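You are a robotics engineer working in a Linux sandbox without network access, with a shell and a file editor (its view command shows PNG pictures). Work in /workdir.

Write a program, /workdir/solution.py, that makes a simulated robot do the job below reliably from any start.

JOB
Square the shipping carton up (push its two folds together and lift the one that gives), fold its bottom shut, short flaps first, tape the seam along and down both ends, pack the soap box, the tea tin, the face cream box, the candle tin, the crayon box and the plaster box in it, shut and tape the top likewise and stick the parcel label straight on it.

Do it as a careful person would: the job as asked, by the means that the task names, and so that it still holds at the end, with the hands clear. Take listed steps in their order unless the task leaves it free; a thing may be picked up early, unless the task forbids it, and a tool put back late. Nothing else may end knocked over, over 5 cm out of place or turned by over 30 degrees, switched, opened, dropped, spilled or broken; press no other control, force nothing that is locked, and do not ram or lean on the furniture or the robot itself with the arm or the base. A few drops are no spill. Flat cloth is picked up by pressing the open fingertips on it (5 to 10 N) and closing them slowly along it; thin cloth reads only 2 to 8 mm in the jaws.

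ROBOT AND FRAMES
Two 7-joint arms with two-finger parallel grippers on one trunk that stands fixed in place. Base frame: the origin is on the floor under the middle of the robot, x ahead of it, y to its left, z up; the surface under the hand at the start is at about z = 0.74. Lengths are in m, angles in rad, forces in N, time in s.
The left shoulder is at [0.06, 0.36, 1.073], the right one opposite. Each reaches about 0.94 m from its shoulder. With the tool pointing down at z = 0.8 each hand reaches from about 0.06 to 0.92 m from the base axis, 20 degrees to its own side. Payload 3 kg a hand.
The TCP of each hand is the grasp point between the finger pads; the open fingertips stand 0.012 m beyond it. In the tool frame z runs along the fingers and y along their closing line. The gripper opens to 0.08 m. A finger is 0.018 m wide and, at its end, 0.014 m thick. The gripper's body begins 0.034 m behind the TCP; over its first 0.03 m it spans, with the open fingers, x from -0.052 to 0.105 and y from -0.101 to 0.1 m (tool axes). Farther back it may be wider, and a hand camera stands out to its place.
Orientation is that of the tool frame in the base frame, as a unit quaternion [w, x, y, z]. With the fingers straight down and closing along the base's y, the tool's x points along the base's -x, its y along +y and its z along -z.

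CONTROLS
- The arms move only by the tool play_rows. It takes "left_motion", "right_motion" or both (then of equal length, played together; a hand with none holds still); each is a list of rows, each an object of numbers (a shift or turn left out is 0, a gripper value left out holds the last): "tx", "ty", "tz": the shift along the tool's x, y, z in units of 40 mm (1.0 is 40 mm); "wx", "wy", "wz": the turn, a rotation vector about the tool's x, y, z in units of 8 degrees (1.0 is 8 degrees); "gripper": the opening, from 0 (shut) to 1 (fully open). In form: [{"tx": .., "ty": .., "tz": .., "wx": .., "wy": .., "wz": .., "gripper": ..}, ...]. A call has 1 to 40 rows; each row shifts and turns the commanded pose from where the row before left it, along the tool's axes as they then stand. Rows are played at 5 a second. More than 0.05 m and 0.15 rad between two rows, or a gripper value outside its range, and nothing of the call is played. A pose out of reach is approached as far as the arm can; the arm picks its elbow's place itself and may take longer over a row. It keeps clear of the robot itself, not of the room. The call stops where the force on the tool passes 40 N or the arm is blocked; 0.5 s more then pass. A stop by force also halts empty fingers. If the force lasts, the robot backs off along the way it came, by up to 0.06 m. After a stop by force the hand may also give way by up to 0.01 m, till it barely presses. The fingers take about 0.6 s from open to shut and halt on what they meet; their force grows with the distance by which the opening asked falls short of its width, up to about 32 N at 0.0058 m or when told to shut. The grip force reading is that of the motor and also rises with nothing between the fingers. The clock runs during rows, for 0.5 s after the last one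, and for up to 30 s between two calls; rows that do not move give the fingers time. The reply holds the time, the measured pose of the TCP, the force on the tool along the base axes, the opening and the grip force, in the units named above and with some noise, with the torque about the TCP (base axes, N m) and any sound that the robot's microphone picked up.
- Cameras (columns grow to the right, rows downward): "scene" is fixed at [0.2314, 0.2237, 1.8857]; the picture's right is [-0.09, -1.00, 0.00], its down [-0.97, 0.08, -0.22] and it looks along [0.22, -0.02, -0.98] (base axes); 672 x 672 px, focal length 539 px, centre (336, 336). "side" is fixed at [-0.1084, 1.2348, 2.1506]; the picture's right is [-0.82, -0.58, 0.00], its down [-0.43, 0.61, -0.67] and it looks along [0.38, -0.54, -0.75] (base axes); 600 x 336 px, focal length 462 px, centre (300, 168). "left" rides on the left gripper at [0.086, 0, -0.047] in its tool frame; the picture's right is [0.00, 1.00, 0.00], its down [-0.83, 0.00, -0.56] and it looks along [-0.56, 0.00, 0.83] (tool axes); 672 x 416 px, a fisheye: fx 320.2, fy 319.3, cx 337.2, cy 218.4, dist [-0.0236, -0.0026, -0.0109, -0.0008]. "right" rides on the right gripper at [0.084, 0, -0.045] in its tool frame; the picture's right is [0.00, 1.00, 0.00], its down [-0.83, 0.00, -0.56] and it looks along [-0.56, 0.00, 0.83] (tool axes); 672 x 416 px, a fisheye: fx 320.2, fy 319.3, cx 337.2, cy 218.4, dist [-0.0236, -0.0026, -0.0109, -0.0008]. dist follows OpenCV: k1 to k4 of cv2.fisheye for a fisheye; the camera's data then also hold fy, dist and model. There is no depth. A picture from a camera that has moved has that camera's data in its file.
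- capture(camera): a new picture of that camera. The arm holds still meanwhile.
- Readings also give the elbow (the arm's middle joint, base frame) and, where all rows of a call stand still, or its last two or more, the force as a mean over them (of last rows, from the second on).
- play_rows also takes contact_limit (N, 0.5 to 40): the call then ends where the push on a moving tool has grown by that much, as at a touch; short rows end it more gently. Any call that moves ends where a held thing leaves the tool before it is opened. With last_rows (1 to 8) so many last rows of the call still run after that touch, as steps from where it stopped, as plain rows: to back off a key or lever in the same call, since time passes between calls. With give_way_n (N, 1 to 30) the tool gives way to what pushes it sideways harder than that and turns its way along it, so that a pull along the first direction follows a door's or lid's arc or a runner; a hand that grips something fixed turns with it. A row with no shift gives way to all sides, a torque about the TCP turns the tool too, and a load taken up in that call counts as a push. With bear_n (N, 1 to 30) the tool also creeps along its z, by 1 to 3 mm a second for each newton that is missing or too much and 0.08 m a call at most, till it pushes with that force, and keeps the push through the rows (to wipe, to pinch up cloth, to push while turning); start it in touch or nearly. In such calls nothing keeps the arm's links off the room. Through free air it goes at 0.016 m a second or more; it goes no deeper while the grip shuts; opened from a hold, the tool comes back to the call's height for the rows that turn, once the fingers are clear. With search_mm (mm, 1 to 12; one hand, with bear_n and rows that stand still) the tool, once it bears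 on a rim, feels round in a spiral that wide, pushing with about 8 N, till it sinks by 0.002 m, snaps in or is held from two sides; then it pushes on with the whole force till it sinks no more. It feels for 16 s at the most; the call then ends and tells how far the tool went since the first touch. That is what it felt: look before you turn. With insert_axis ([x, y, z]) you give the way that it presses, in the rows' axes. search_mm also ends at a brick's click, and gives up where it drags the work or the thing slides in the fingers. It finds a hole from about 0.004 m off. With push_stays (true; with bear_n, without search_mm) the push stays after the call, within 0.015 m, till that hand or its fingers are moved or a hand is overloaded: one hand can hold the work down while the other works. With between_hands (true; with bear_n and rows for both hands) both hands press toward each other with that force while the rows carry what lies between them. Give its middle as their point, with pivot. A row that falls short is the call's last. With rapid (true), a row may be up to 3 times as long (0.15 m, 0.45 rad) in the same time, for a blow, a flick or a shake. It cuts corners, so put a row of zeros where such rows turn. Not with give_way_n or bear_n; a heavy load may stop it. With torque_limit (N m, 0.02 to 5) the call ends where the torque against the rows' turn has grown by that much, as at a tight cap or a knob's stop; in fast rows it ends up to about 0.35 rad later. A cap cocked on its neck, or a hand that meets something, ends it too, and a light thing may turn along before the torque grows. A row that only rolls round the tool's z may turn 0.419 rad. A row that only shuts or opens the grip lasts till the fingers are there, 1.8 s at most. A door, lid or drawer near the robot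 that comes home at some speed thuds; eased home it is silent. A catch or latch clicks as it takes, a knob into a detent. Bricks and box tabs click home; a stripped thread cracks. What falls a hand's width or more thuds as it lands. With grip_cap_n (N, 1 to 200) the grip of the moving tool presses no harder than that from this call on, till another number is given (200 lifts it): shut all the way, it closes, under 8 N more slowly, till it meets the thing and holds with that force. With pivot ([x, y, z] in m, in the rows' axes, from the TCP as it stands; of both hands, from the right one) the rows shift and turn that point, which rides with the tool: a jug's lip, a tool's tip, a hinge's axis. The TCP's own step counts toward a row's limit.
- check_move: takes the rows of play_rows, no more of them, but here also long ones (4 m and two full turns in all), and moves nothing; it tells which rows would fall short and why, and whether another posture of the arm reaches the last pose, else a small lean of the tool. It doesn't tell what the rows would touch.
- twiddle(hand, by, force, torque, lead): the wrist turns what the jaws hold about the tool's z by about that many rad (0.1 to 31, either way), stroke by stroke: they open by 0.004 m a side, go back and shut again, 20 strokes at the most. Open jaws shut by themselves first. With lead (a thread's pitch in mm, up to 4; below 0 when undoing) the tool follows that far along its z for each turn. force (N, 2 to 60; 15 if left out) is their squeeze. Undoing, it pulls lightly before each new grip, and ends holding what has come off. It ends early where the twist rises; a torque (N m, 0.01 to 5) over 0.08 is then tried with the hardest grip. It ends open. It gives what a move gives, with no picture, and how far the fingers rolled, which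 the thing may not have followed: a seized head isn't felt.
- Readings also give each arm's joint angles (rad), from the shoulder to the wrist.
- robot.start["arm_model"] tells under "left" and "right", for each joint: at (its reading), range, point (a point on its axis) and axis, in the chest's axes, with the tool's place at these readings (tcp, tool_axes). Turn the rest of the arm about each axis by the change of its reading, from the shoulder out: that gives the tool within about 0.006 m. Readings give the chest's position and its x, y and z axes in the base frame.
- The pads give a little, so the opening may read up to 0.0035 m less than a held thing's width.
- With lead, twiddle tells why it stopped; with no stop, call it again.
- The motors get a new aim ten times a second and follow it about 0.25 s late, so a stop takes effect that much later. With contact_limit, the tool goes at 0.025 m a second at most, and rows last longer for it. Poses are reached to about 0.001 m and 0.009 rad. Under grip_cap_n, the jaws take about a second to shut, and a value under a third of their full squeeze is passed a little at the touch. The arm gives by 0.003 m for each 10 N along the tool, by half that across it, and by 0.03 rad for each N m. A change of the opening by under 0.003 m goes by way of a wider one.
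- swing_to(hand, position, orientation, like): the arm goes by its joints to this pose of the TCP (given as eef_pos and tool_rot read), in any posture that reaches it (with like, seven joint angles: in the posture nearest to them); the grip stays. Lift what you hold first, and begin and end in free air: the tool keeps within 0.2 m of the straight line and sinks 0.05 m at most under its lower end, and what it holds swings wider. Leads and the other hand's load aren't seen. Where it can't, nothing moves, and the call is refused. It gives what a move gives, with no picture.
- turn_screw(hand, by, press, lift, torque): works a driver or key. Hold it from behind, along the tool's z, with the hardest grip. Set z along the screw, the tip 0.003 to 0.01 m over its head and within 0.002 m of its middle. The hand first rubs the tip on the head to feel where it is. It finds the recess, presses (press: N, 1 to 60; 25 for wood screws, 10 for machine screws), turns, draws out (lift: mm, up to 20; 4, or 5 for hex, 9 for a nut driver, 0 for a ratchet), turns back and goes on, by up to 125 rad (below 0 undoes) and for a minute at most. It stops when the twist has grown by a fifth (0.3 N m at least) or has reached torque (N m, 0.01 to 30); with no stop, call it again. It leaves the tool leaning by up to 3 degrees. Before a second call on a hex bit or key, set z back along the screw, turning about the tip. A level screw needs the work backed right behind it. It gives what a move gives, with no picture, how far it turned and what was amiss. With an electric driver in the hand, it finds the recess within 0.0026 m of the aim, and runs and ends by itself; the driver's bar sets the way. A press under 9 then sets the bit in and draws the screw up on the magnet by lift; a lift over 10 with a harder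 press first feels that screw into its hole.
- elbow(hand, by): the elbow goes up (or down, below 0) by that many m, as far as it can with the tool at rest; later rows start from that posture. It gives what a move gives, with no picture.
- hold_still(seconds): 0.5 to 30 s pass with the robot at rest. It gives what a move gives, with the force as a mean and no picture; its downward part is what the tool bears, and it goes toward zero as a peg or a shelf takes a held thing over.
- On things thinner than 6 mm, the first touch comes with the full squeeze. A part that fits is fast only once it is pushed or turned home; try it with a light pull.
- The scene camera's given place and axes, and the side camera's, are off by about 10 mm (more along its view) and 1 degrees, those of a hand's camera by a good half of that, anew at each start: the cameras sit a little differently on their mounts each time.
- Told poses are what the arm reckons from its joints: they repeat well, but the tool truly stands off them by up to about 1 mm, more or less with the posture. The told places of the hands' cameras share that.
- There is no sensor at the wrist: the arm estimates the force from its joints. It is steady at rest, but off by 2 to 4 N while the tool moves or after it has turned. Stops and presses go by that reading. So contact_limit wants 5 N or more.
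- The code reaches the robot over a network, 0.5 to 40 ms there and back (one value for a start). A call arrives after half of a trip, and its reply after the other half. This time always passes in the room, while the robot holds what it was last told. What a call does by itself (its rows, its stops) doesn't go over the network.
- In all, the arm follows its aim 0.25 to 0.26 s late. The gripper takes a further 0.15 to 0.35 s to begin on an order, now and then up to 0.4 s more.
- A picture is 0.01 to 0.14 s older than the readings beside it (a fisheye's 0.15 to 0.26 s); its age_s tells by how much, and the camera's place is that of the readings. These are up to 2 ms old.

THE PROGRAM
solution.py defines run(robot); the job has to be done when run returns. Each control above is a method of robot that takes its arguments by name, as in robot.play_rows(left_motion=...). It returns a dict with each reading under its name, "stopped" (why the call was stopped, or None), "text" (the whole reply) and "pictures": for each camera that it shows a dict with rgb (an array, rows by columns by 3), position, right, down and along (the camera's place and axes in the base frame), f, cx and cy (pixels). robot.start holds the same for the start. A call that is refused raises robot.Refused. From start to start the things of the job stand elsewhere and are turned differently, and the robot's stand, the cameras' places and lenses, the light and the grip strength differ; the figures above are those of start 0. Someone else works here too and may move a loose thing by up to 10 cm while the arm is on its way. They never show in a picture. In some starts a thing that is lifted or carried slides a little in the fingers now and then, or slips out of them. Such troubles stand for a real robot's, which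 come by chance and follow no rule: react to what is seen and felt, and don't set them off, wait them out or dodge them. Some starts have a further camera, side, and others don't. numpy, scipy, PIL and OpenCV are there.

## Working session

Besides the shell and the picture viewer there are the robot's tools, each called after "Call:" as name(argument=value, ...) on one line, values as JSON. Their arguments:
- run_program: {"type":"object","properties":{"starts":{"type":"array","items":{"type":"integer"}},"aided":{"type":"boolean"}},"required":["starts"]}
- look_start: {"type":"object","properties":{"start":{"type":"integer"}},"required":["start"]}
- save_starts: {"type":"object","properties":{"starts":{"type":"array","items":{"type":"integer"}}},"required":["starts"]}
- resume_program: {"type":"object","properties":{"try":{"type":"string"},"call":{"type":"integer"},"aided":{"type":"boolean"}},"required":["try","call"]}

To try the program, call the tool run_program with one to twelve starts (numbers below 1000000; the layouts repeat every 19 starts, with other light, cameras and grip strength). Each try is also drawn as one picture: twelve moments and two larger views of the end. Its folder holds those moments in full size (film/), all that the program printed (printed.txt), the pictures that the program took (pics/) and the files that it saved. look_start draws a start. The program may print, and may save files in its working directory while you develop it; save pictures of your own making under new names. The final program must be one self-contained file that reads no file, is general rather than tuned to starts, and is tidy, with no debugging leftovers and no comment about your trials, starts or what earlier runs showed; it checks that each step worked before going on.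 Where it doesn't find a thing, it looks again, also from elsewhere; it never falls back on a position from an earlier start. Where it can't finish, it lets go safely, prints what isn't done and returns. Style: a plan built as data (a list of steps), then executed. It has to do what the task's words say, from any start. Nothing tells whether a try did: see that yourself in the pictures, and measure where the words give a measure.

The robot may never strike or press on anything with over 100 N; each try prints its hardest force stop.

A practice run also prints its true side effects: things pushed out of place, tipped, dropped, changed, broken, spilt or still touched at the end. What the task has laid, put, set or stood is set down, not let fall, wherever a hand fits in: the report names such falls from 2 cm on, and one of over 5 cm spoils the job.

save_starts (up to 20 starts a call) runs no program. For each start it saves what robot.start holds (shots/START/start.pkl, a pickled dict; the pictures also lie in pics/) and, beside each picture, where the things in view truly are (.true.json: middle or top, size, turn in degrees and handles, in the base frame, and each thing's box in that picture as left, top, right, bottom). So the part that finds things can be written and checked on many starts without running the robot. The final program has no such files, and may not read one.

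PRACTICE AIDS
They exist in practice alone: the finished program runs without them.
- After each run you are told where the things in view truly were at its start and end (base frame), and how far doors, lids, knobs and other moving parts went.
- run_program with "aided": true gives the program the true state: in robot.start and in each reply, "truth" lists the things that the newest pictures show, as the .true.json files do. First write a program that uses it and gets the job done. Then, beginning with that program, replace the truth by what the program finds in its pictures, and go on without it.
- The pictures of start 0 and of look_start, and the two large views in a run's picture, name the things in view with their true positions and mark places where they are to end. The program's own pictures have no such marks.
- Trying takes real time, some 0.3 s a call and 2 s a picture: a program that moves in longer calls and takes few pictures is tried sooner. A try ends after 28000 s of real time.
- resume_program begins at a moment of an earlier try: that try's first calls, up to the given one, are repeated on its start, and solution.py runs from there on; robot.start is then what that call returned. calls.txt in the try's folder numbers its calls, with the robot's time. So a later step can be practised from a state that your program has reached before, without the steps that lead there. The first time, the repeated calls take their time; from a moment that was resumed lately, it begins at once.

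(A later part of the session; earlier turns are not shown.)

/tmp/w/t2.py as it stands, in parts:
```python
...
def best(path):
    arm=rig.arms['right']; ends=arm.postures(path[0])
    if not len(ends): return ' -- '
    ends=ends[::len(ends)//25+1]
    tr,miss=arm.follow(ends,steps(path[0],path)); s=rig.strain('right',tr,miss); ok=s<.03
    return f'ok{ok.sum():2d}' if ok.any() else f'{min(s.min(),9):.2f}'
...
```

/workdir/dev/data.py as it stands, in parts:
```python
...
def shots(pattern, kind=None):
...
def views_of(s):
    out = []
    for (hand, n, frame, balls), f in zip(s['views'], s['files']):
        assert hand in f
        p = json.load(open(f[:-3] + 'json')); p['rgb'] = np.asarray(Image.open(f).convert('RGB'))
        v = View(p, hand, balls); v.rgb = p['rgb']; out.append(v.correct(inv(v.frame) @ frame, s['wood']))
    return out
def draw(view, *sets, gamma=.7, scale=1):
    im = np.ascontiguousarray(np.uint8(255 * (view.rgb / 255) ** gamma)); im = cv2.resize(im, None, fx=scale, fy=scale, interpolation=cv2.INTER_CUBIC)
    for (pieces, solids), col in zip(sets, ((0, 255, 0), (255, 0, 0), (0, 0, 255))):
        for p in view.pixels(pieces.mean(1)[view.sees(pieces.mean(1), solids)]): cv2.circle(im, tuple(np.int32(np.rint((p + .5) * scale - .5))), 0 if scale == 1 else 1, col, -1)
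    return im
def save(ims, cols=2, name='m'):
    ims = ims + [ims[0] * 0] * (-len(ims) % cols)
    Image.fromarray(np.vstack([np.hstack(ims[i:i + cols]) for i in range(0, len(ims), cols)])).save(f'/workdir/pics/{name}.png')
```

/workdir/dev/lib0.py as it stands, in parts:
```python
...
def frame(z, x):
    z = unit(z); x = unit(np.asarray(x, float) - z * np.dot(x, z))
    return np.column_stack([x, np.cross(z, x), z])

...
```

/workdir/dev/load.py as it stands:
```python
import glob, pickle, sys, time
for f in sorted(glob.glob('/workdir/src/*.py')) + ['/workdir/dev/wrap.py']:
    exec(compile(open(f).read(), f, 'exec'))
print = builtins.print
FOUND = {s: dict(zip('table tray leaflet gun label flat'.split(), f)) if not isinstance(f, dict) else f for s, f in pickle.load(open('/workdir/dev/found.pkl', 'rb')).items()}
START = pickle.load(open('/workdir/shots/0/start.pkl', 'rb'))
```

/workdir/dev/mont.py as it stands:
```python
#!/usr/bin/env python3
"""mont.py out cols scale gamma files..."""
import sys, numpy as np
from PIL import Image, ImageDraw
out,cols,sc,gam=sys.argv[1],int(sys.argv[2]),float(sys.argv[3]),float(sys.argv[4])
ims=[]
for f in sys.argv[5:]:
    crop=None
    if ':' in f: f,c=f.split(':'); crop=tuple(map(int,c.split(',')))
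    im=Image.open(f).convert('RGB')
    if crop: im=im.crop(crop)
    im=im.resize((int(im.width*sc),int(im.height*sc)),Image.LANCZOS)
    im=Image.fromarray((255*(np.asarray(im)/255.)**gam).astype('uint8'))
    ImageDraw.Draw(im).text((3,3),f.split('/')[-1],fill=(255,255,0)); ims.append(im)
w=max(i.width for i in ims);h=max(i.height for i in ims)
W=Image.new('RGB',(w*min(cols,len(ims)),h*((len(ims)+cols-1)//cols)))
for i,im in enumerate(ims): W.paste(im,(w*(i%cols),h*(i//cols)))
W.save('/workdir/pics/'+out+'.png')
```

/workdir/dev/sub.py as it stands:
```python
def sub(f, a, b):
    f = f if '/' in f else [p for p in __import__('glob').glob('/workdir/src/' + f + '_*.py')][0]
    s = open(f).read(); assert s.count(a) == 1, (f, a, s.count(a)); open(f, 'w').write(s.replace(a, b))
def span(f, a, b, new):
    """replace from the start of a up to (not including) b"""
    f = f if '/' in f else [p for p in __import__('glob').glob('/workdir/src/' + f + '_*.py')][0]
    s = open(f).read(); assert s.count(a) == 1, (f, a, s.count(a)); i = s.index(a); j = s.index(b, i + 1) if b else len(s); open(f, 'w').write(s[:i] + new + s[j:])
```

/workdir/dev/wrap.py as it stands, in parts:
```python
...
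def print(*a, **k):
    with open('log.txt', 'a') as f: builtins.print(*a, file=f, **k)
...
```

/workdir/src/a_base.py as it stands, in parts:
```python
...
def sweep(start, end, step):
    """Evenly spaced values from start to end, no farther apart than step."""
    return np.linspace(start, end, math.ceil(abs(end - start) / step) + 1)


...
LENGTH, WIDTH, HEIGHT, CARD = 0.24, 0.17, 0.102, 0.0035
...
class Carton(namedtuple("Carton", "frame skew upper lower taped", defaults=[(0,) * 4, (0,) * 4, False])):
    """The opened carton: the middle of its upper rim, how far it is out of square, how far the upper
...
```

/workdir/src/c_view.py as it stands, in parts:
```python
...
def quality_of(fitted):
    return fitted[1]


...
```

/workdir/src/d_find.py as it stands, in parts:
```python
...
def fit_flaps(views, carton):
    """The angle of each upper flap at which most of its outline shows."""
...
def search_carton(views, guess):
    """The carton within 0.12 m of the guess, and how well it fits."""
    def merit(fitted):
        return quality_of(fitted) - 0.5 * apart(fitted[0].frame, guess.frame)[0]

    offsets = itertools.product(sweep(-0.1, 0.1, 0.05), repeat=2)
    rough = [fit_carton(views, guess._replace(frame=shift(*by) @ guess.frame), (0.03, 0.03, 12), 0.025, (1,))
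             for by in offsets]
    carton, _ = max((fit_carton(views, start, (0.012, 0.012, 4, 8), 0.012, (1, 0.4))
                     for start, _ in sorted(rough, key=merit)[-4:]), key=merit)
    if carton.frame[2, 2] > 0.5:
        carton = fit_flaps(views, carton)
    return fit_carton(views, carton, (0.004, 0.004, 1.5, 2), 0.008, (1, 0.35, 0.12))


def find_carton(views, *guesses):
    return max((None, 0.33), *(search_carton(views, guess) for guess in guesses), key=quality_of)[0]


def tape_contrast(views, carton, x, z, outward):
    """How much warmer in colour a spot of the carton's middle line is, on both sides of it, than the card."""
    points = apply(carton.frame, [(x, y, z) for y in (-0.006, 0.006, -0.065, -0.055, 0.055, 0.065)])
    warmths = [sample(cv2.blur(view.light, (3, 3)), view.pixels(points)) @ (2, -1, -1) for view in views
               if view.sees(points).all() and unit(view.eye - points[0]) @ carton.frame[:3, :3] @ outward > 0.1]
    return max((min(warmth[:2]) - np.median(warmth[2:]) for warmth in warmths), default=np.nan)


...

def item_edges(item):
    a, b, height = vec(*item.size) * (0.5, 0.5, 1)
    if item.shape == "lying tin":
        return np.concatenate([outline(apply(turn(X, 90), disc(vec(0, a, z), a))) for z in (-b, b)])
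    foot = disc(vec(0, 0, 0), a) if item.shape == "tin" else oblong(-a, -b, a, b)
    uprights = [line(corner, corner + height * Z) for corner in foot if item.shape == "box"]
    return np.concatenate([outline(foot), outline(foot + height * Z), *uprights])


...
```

```bash
cd /workdir; grep -n -B14 -A22 "#497 play3" runs/086_start1023/log.txt | cut -c1-230; tail -30 runs/086_start1020/printed.txt | cut -c1-250
```

```text
524-  #484 play3 t=849.6 R(0.498,0.188,1.052) F(3,3,6) o21.9 M0.2 d(0,0,3) |  heard: rip 
525-  #485 play5 t=851.1 R(0.499,0.188,1.018) F(1,1,3) o21.9 M0.6 |  heard: rip 
526-  #486 play2 t=852.0 L(0.317,0.129,0.880) F(1,0,-3) o59.8 |  
527-WAY left 0.11 swings 0
528-  #487 play12 t=857.0 L(0.358,0.211,0.892) F(2,-1,-4) o79.8 |  
529-  #488 play2 t=858.0 L(0.358,0.211,0.866) F(2,-1,-2) o79.8 |  
530-  #489 play1 t=858.7 L(0.358,0.211,0.866) F(-0,1,0) o79.8 |  
531-  #490 play2 t=859.6 L(0.358,0.211,0.860) F(-1,0,1) o79.8 |  
532-  #491 play2 t=860.5 L(0.358,0.211,0.860) F(-2,1,15) o79.8 d(0,-0,3) |  
533-  #492 play1 t=861.2 L(0.358,0.211,0.859) F(-3,0,19) o79.8 d(0,-0,5) |  
534-  #493 play17 t=865.1 R(0.135,0.092,1.010) F(3,2,-4) o21.9 M0.4 |  heard: rip, rip 
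535-  #494 play16 t=868.8 R(0.104,0.085,0.926) F(-8,-4,-2) o24.3 M1.7 d(-4,-1,-1) | facec=281,157,768,-179,0 crayon=302,82,757,106,0 plaste=389,106,756,106,0 bluet@r=41,5,-14,9,-14 heard: rip, rip 
536-  #495 play8 t=871.1 R(0.163,0.100,0.975) F(-5,-2,-4) o24.6 M1.4 d(-3,-1,-2) |  heard: snap, rip, snap 
537-  #496 play5 t=872.6 R(0.172,0.103,1.077) F(1,2,-3) o22.1 M0.2 | bluet@r=39,0,-14,16,-13 
538:  #497 play3 t=874.9 L(0.358,0.209,0.860) F(-2,-5,4) o79.8 d(16,-60,-82) | C=355,224,792,15,90 STOP stopped in row 1 (left hand): the force on the tool passed its limit at 40 N (the readings are from after the 
539-== 32 put the tape gun back (call 497, cpu 172, 19:30)
540-  #498 play23 t=880.3 R(0.376,-0.243,0.863) F(4,-1,-2) o21.9 M0.8 |  
541-  #499 play3 t=885.1 R(0.376,-0.243,0.755) F(0,-0,-1) o21.9 M-0.1 |  
542-  #500 play1 t=886.3 R(0.376,-0.242,0.754) F(-1,-0,1) o45.0 | bluet=337,-242,769,0,0 
543-  #501 play2 t=887.2 R(0.376,-0.242,0.824) F(-1,-1,-1) o45.0 |  
544-  #502 play3 t=888.3 R(0.403,-0.243,0.923) F(-2,-1,-1) o45.0 |  
545-  #503 hold t=889.3 L(0.358,0.210,0.860) F(-0,2,6) o79.8 R(0.403,-0.243,0.923) F(-1,-0,-1) o45.0 |  
546-GUN (0.338,-0.241,1)
547-== 33 check the top's tape (call 504, cpu 173, 19:31)
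548-WAY left 0.04 swings 2 [ 1.7 -0.8 -1.4  2.9  1.6 -0.1 -2.7] [ 0.  -0.8 -0.   2.8  0.4  1.1 -1.7]
549-  #505 play1 t=891.0 L(0.358,0.210,0.860) F(-0,2,6) o79.8 |  
550-  #506 swin t=893.2 L(0.437,0.143,1.146) F(0,-0,-2) o79.8 |  
551-  #507 swin t=895.3 L(0.370,0.300,1.054) F(-1,0,-1) o79.8 |  
552-  #508 play1 t=896.0 L(0.371,0.300,1.054) F(-1,-0,-1) o79.8 |  
553-  #509 play8 t=898.1 R(0.296,0.003,1.054) F(2,-0,2) o45.0 |  
554-  #510 hold t=899.1 L(0.371,0.300,1.054) F(-0,-0,-2) o79.8 R(0.297,0.002,1.054) F(1,0,0) o45.0 |  
555-CARTON (0.377,0.143,16) sk -0 [90 90 90 90] moved [3. 1.] err [-1.  3.] 1 0 0
556-  #513 play6 t=904.0 L(0.517,0.202,0.964) F(-2,0,-1) o79.8 R(0.238,0.038,1.004) F(1,-2,2) o45.0 |  
557-  #514 hold t=905.0 L(0.517,0.202,0.964) F(-2,-0,-1) o79.8 R(0.238,0.038,1.004) F(1,-0,2) o45.0 |  
558-TAPE [] 1111111112223344 888889998889 9988888889988888
559-== 34 take the label (call 516, cpu 177, 19:32)
560-  #517 play13 t=909.2 L(0.371,0.303,1.054) F(-1,-1,-1) o79.8 R(0.488,-0.368,0.966) F(-2,-0,-0) o29.9 |  
flaws [] left 0
```

View /workdir/runs/086_start1020/film.png

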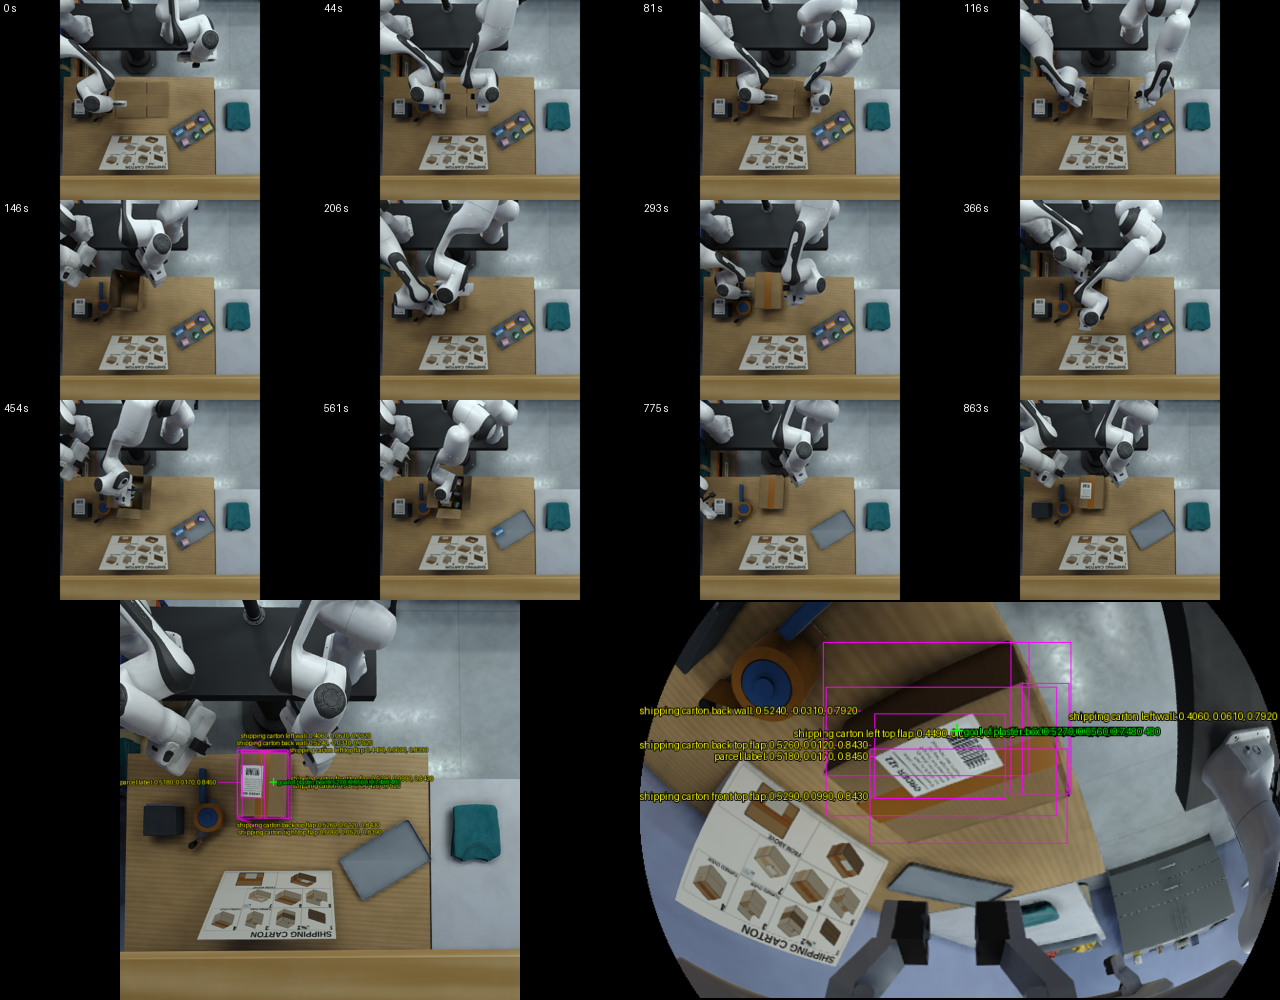

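```bash
cd /workdir; grep -h "^TAPE" runs/086_start*/log.txt; ls runs/086_start1023/pics | grep -E "^5(1|0)[0-9].*png"; python3 dev/mont.py m 2 1 0.6 runs/086_start1023/pics/51[1-6]_*.png; grep -n "def run_tape" -A42 src/h_job.py
```

```text
TAPE [] 0000234455566567 988999999999 8877877787760000
TAPE [] 1111111222223333 888899999988 8988877878998888
TAPE [] 0001466566777889 999989999889 8877777887850000
TAPE [] 1111122223333444 989989999988 6989877878888787
TAPE [] 0000134444455555 999999999999 9888788888730000
TAPE [] 2222333334434444 999999999988 9888877778888888
TAPE [] 0000033333443444 999999999999 8888787787760000
TAPE [] 5565544333333434 999999999998 5888787678888877
TAPE [] 0000023444444444 999999999999 1997878797885100
TAPE [] 4444444434444444 999999999998 1988777788877768
TAPE [] 0000378888899999 988889899988 7788877878773000
TAPE [] 1111111112223344 888889998889 9988888889988888
TAPE [] 0000023333333444 999999999999 2988888887862000
TAPE [] 3333333333444444 999999999888 5887777778998887
TAPE [] 0000268888899989 999999999999 8878777688771000
TAPE [] 4432222322233444 989899998887 9898887878878787
507_right.png
510_right.png
723:    def run_tape(self):
724-        """Runs the gun along the seam and down the near end, and cuts the tape there.
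725-
726-        The tape ties the gun to the carton, so a stop on the way does not end the run.
727-        """
728-        rig, frame = self.rig, self.carton.frame
729-        brace, rig.load["right"] = frame @ brace_pose(), GUN_STRAIGHT
730-
731-        def roll(track, **options):
732-            with suppress(Trouble):
733-                rig.go(right=frame @ track @ self.gun_slip, **options)
734-
735-        with suppress(Trouble):
736-            handle = rig.opening("right")
737-            for _ in range(3):
738-                rig.bear("right", lifted(rig.aim["right"], -0.004), 8)
739-                self.gun_slip = shift(rig.tool("right")[2, 3] - (frame @ TAPE_TOUCH)[2, 3])
740-                roll(TAPE_ONSET, speed=0.04)
741-                if not self.unhook_gun(handle, 2):
742-                    break
743-        roll(TAPE_FAR_HALF, speed=0.07)
744-        with suppress(Trouble):
745-            rig.rise("left", by=0.03, speed=0.1)
746-            rig.reach(left=[lifted(brace, 0.03), brace], jaws={"left": OPEN})
747-            rig.bear("left", brace, 20)
748-        roll(TAPE_NEAR_HALF, speed=0.15)
749-        rig.heard.clear()
750-        roll(tape_descent(self.wring), speed=0.04, spin=18)
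751-        for cut in (TAPE_CUT, *TAPE_CUT_HARDER):
752-            roll(cut @ turn(Z, -self.wring), speed=0.06, spin=18)
753-            if "snap" in rig.heard:
754-                break
755-        roll(TAPE_LEAVE, speed=0.15)
756-        with suppress(Trouble):
757-            rig.go(left=frame @ shift(0, 0.06, 0.08) @ brace_pose())
758-        self.expect(self.carton._replace(taped=True))
759-
760-    def return_gun(self):
761-        rig = self.rig
762-        if self.gun_lost:
763-            self.flaws.append("put the tape gun back")
764-            return
765-        if "right" in self.put_down:Traceback (most recent call last):
  File "/workdir/dev/mont.py", line 10, in <module>
    im=Image.open(f).convert('RGB')
       ~~~~~~~~~~^^^
    fp = builtins.open(filename, "rb")
FileNotFoundError: [Errno 2] No such file or directory: 'runs/086_start1023/pics/51[1-6]_*.png'
```

View /workdir/pics/m.png

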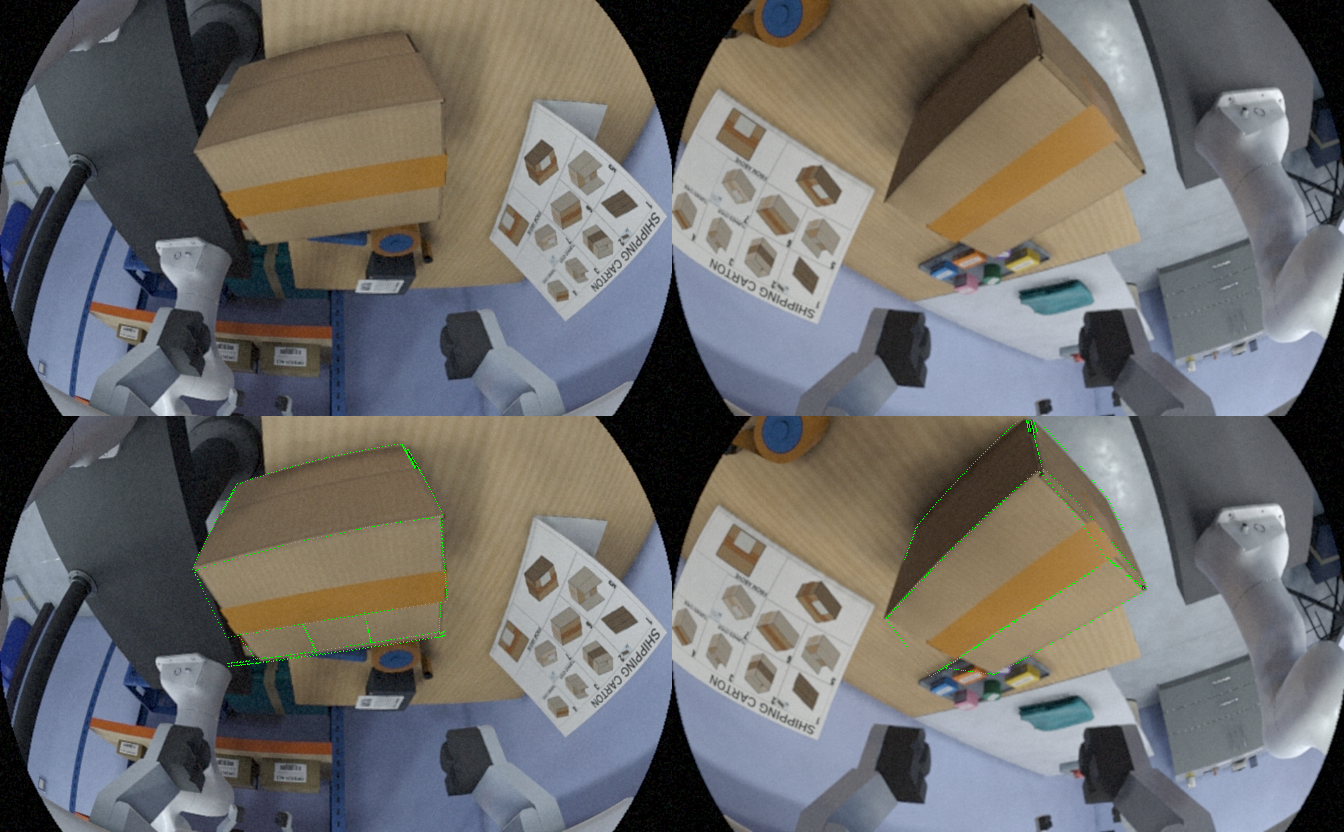

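```bash
cd /workdir; cp -r src bak/src_2012; cat > /tmp/e.py <<'E'
exec(open('/workdir/dev/sub.py').read())
sub('d','''    if carton.frame[2, 2] > 0.5:
        carton = fit_flaps(views, carton)
''','''    if carton.frame[2, 2] > 0.5 and not sealed(views, carton):
        carton = fit_flaps(views, carton)
''')
sub('d','''def find_carton(views, *guesses):
    return max((None, 0.33), *(search_carton(views, guess) for guess in guesses), key=quality_of)[0]
''','''def find_carton(views, *guesses):
    """The guess that fits best.  Tape counts extra, since its edges can pass for those of raised flaps."""
    fits = [fitted for fitted in (search_carton(views, guess) for guess in guesses) if quality_of(fitted) > 0.33]
    return max(fits, key=lambda fitted: quality_of(fitted) + 0.1 * sealed(views, fitted[0]), default=[None])[0]
''')
sub('d','''def item_edges(item):
''','''def sealed(views, carton):
    """True if the upper flaps are thought to be taped, and tape is seen along their seam."""
    return carton.taped and all(tape_contrast(views, carton, x, CARD / 2, Z) > 0.5 for x in sweep(-0.09, 0.09, 0.03))


def item_edges(item):
''')
E
python3 /tmp/e.py; ./build; cat > /tmp/t3.py <<'E'
exec(open('/workdir/dev/data.py').read())
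S=[s for s in shots('086_start1016','carton') if s['step']==13][:1]+[s for s in shots('082_start1007','carton') if s['step']==29][:1]
for s in S:
    v=views_of(s); g=Carton(*s['args'][0])._replace(upper=(90,)*4,taped=True)
    c=find_carton(v,g,g._replace(upper=(70,70,50,50),taped=False)); print(c.upper,c.taped)
ims=[]
for r in (1015,1016,1023):
    print({s['kind'] for s in shots(f'086_start{r}')})
    s=[s for s in shots(f'086_start{r}') if s['step']==33][-1]
    ims+=[draw(v,gamma=.5) for v in views_of(s)]
save(ims)
E
python3 /tmp/t3.py
```

```text
2664 solution.py
(90, 90, 90, 90) True
[88, 90, 54, 54] False
{'flat', 'tape', 'label', 'inside', 'item', 'carton', 'gun', 'fingers'}
{'flat', 'tape', 'label', 'inside', 'item', 'carton', 'gun', 'fingers'}
{'flat', 'tape', 'label', 'inside', 'item', 'carton', 'gun', 'fingers'}
```

View /workdir/pics/m.png

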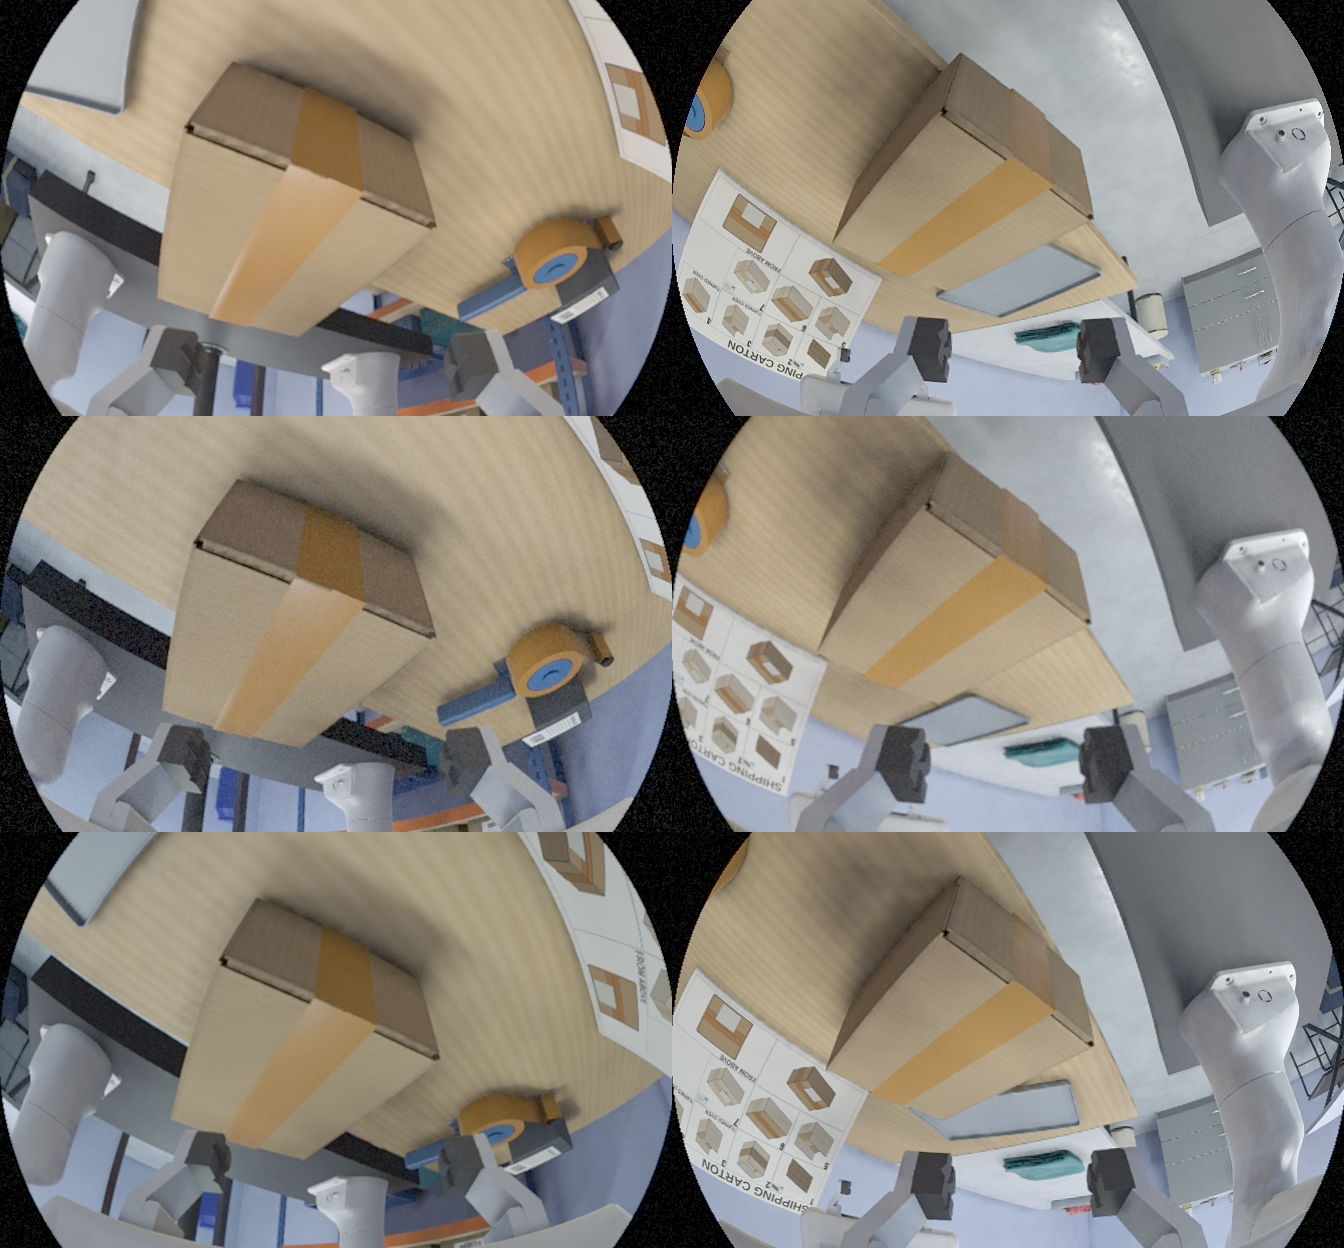

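```bash
cd /workdir; ./build; awk 'length>120' solution.py | wc -l; python3 -m pyflakes solution.py 2>&1 | head; grep -n "truth\|open(\|pickle\|print(" solution.py; grep -n "def sealed" -A4 solution.py; time timeout 200 dev/dryall 3 2>&1 | tail -5
```

```text
2664 solution.py
0
python3.13: No module named pyflakes
2647:            print(f"Trouble in the step '{step.title}': {trouble}")
2664:    print("Not done: " + "; ".join(undone) if undone else "The parcel is packed, taped and labelled.")
1256:def sealed(views, carton):
1257-    """True if the upper flaps are thought to be taped, and tape is seen along their seam."""
1258-    return carton.taped and all(tape_contrast(views, carton, x, CARD / 2, Z) > 0.5 for x in sweep(-0.09, 0.09, 0.03))
1259-
1260-
3 total t=624 swings=13 calls=422 edge 0.45 work (0.564,0.034,-8)
real	0m46.005s
user	0m45.074s
sys	0m0.712s
```

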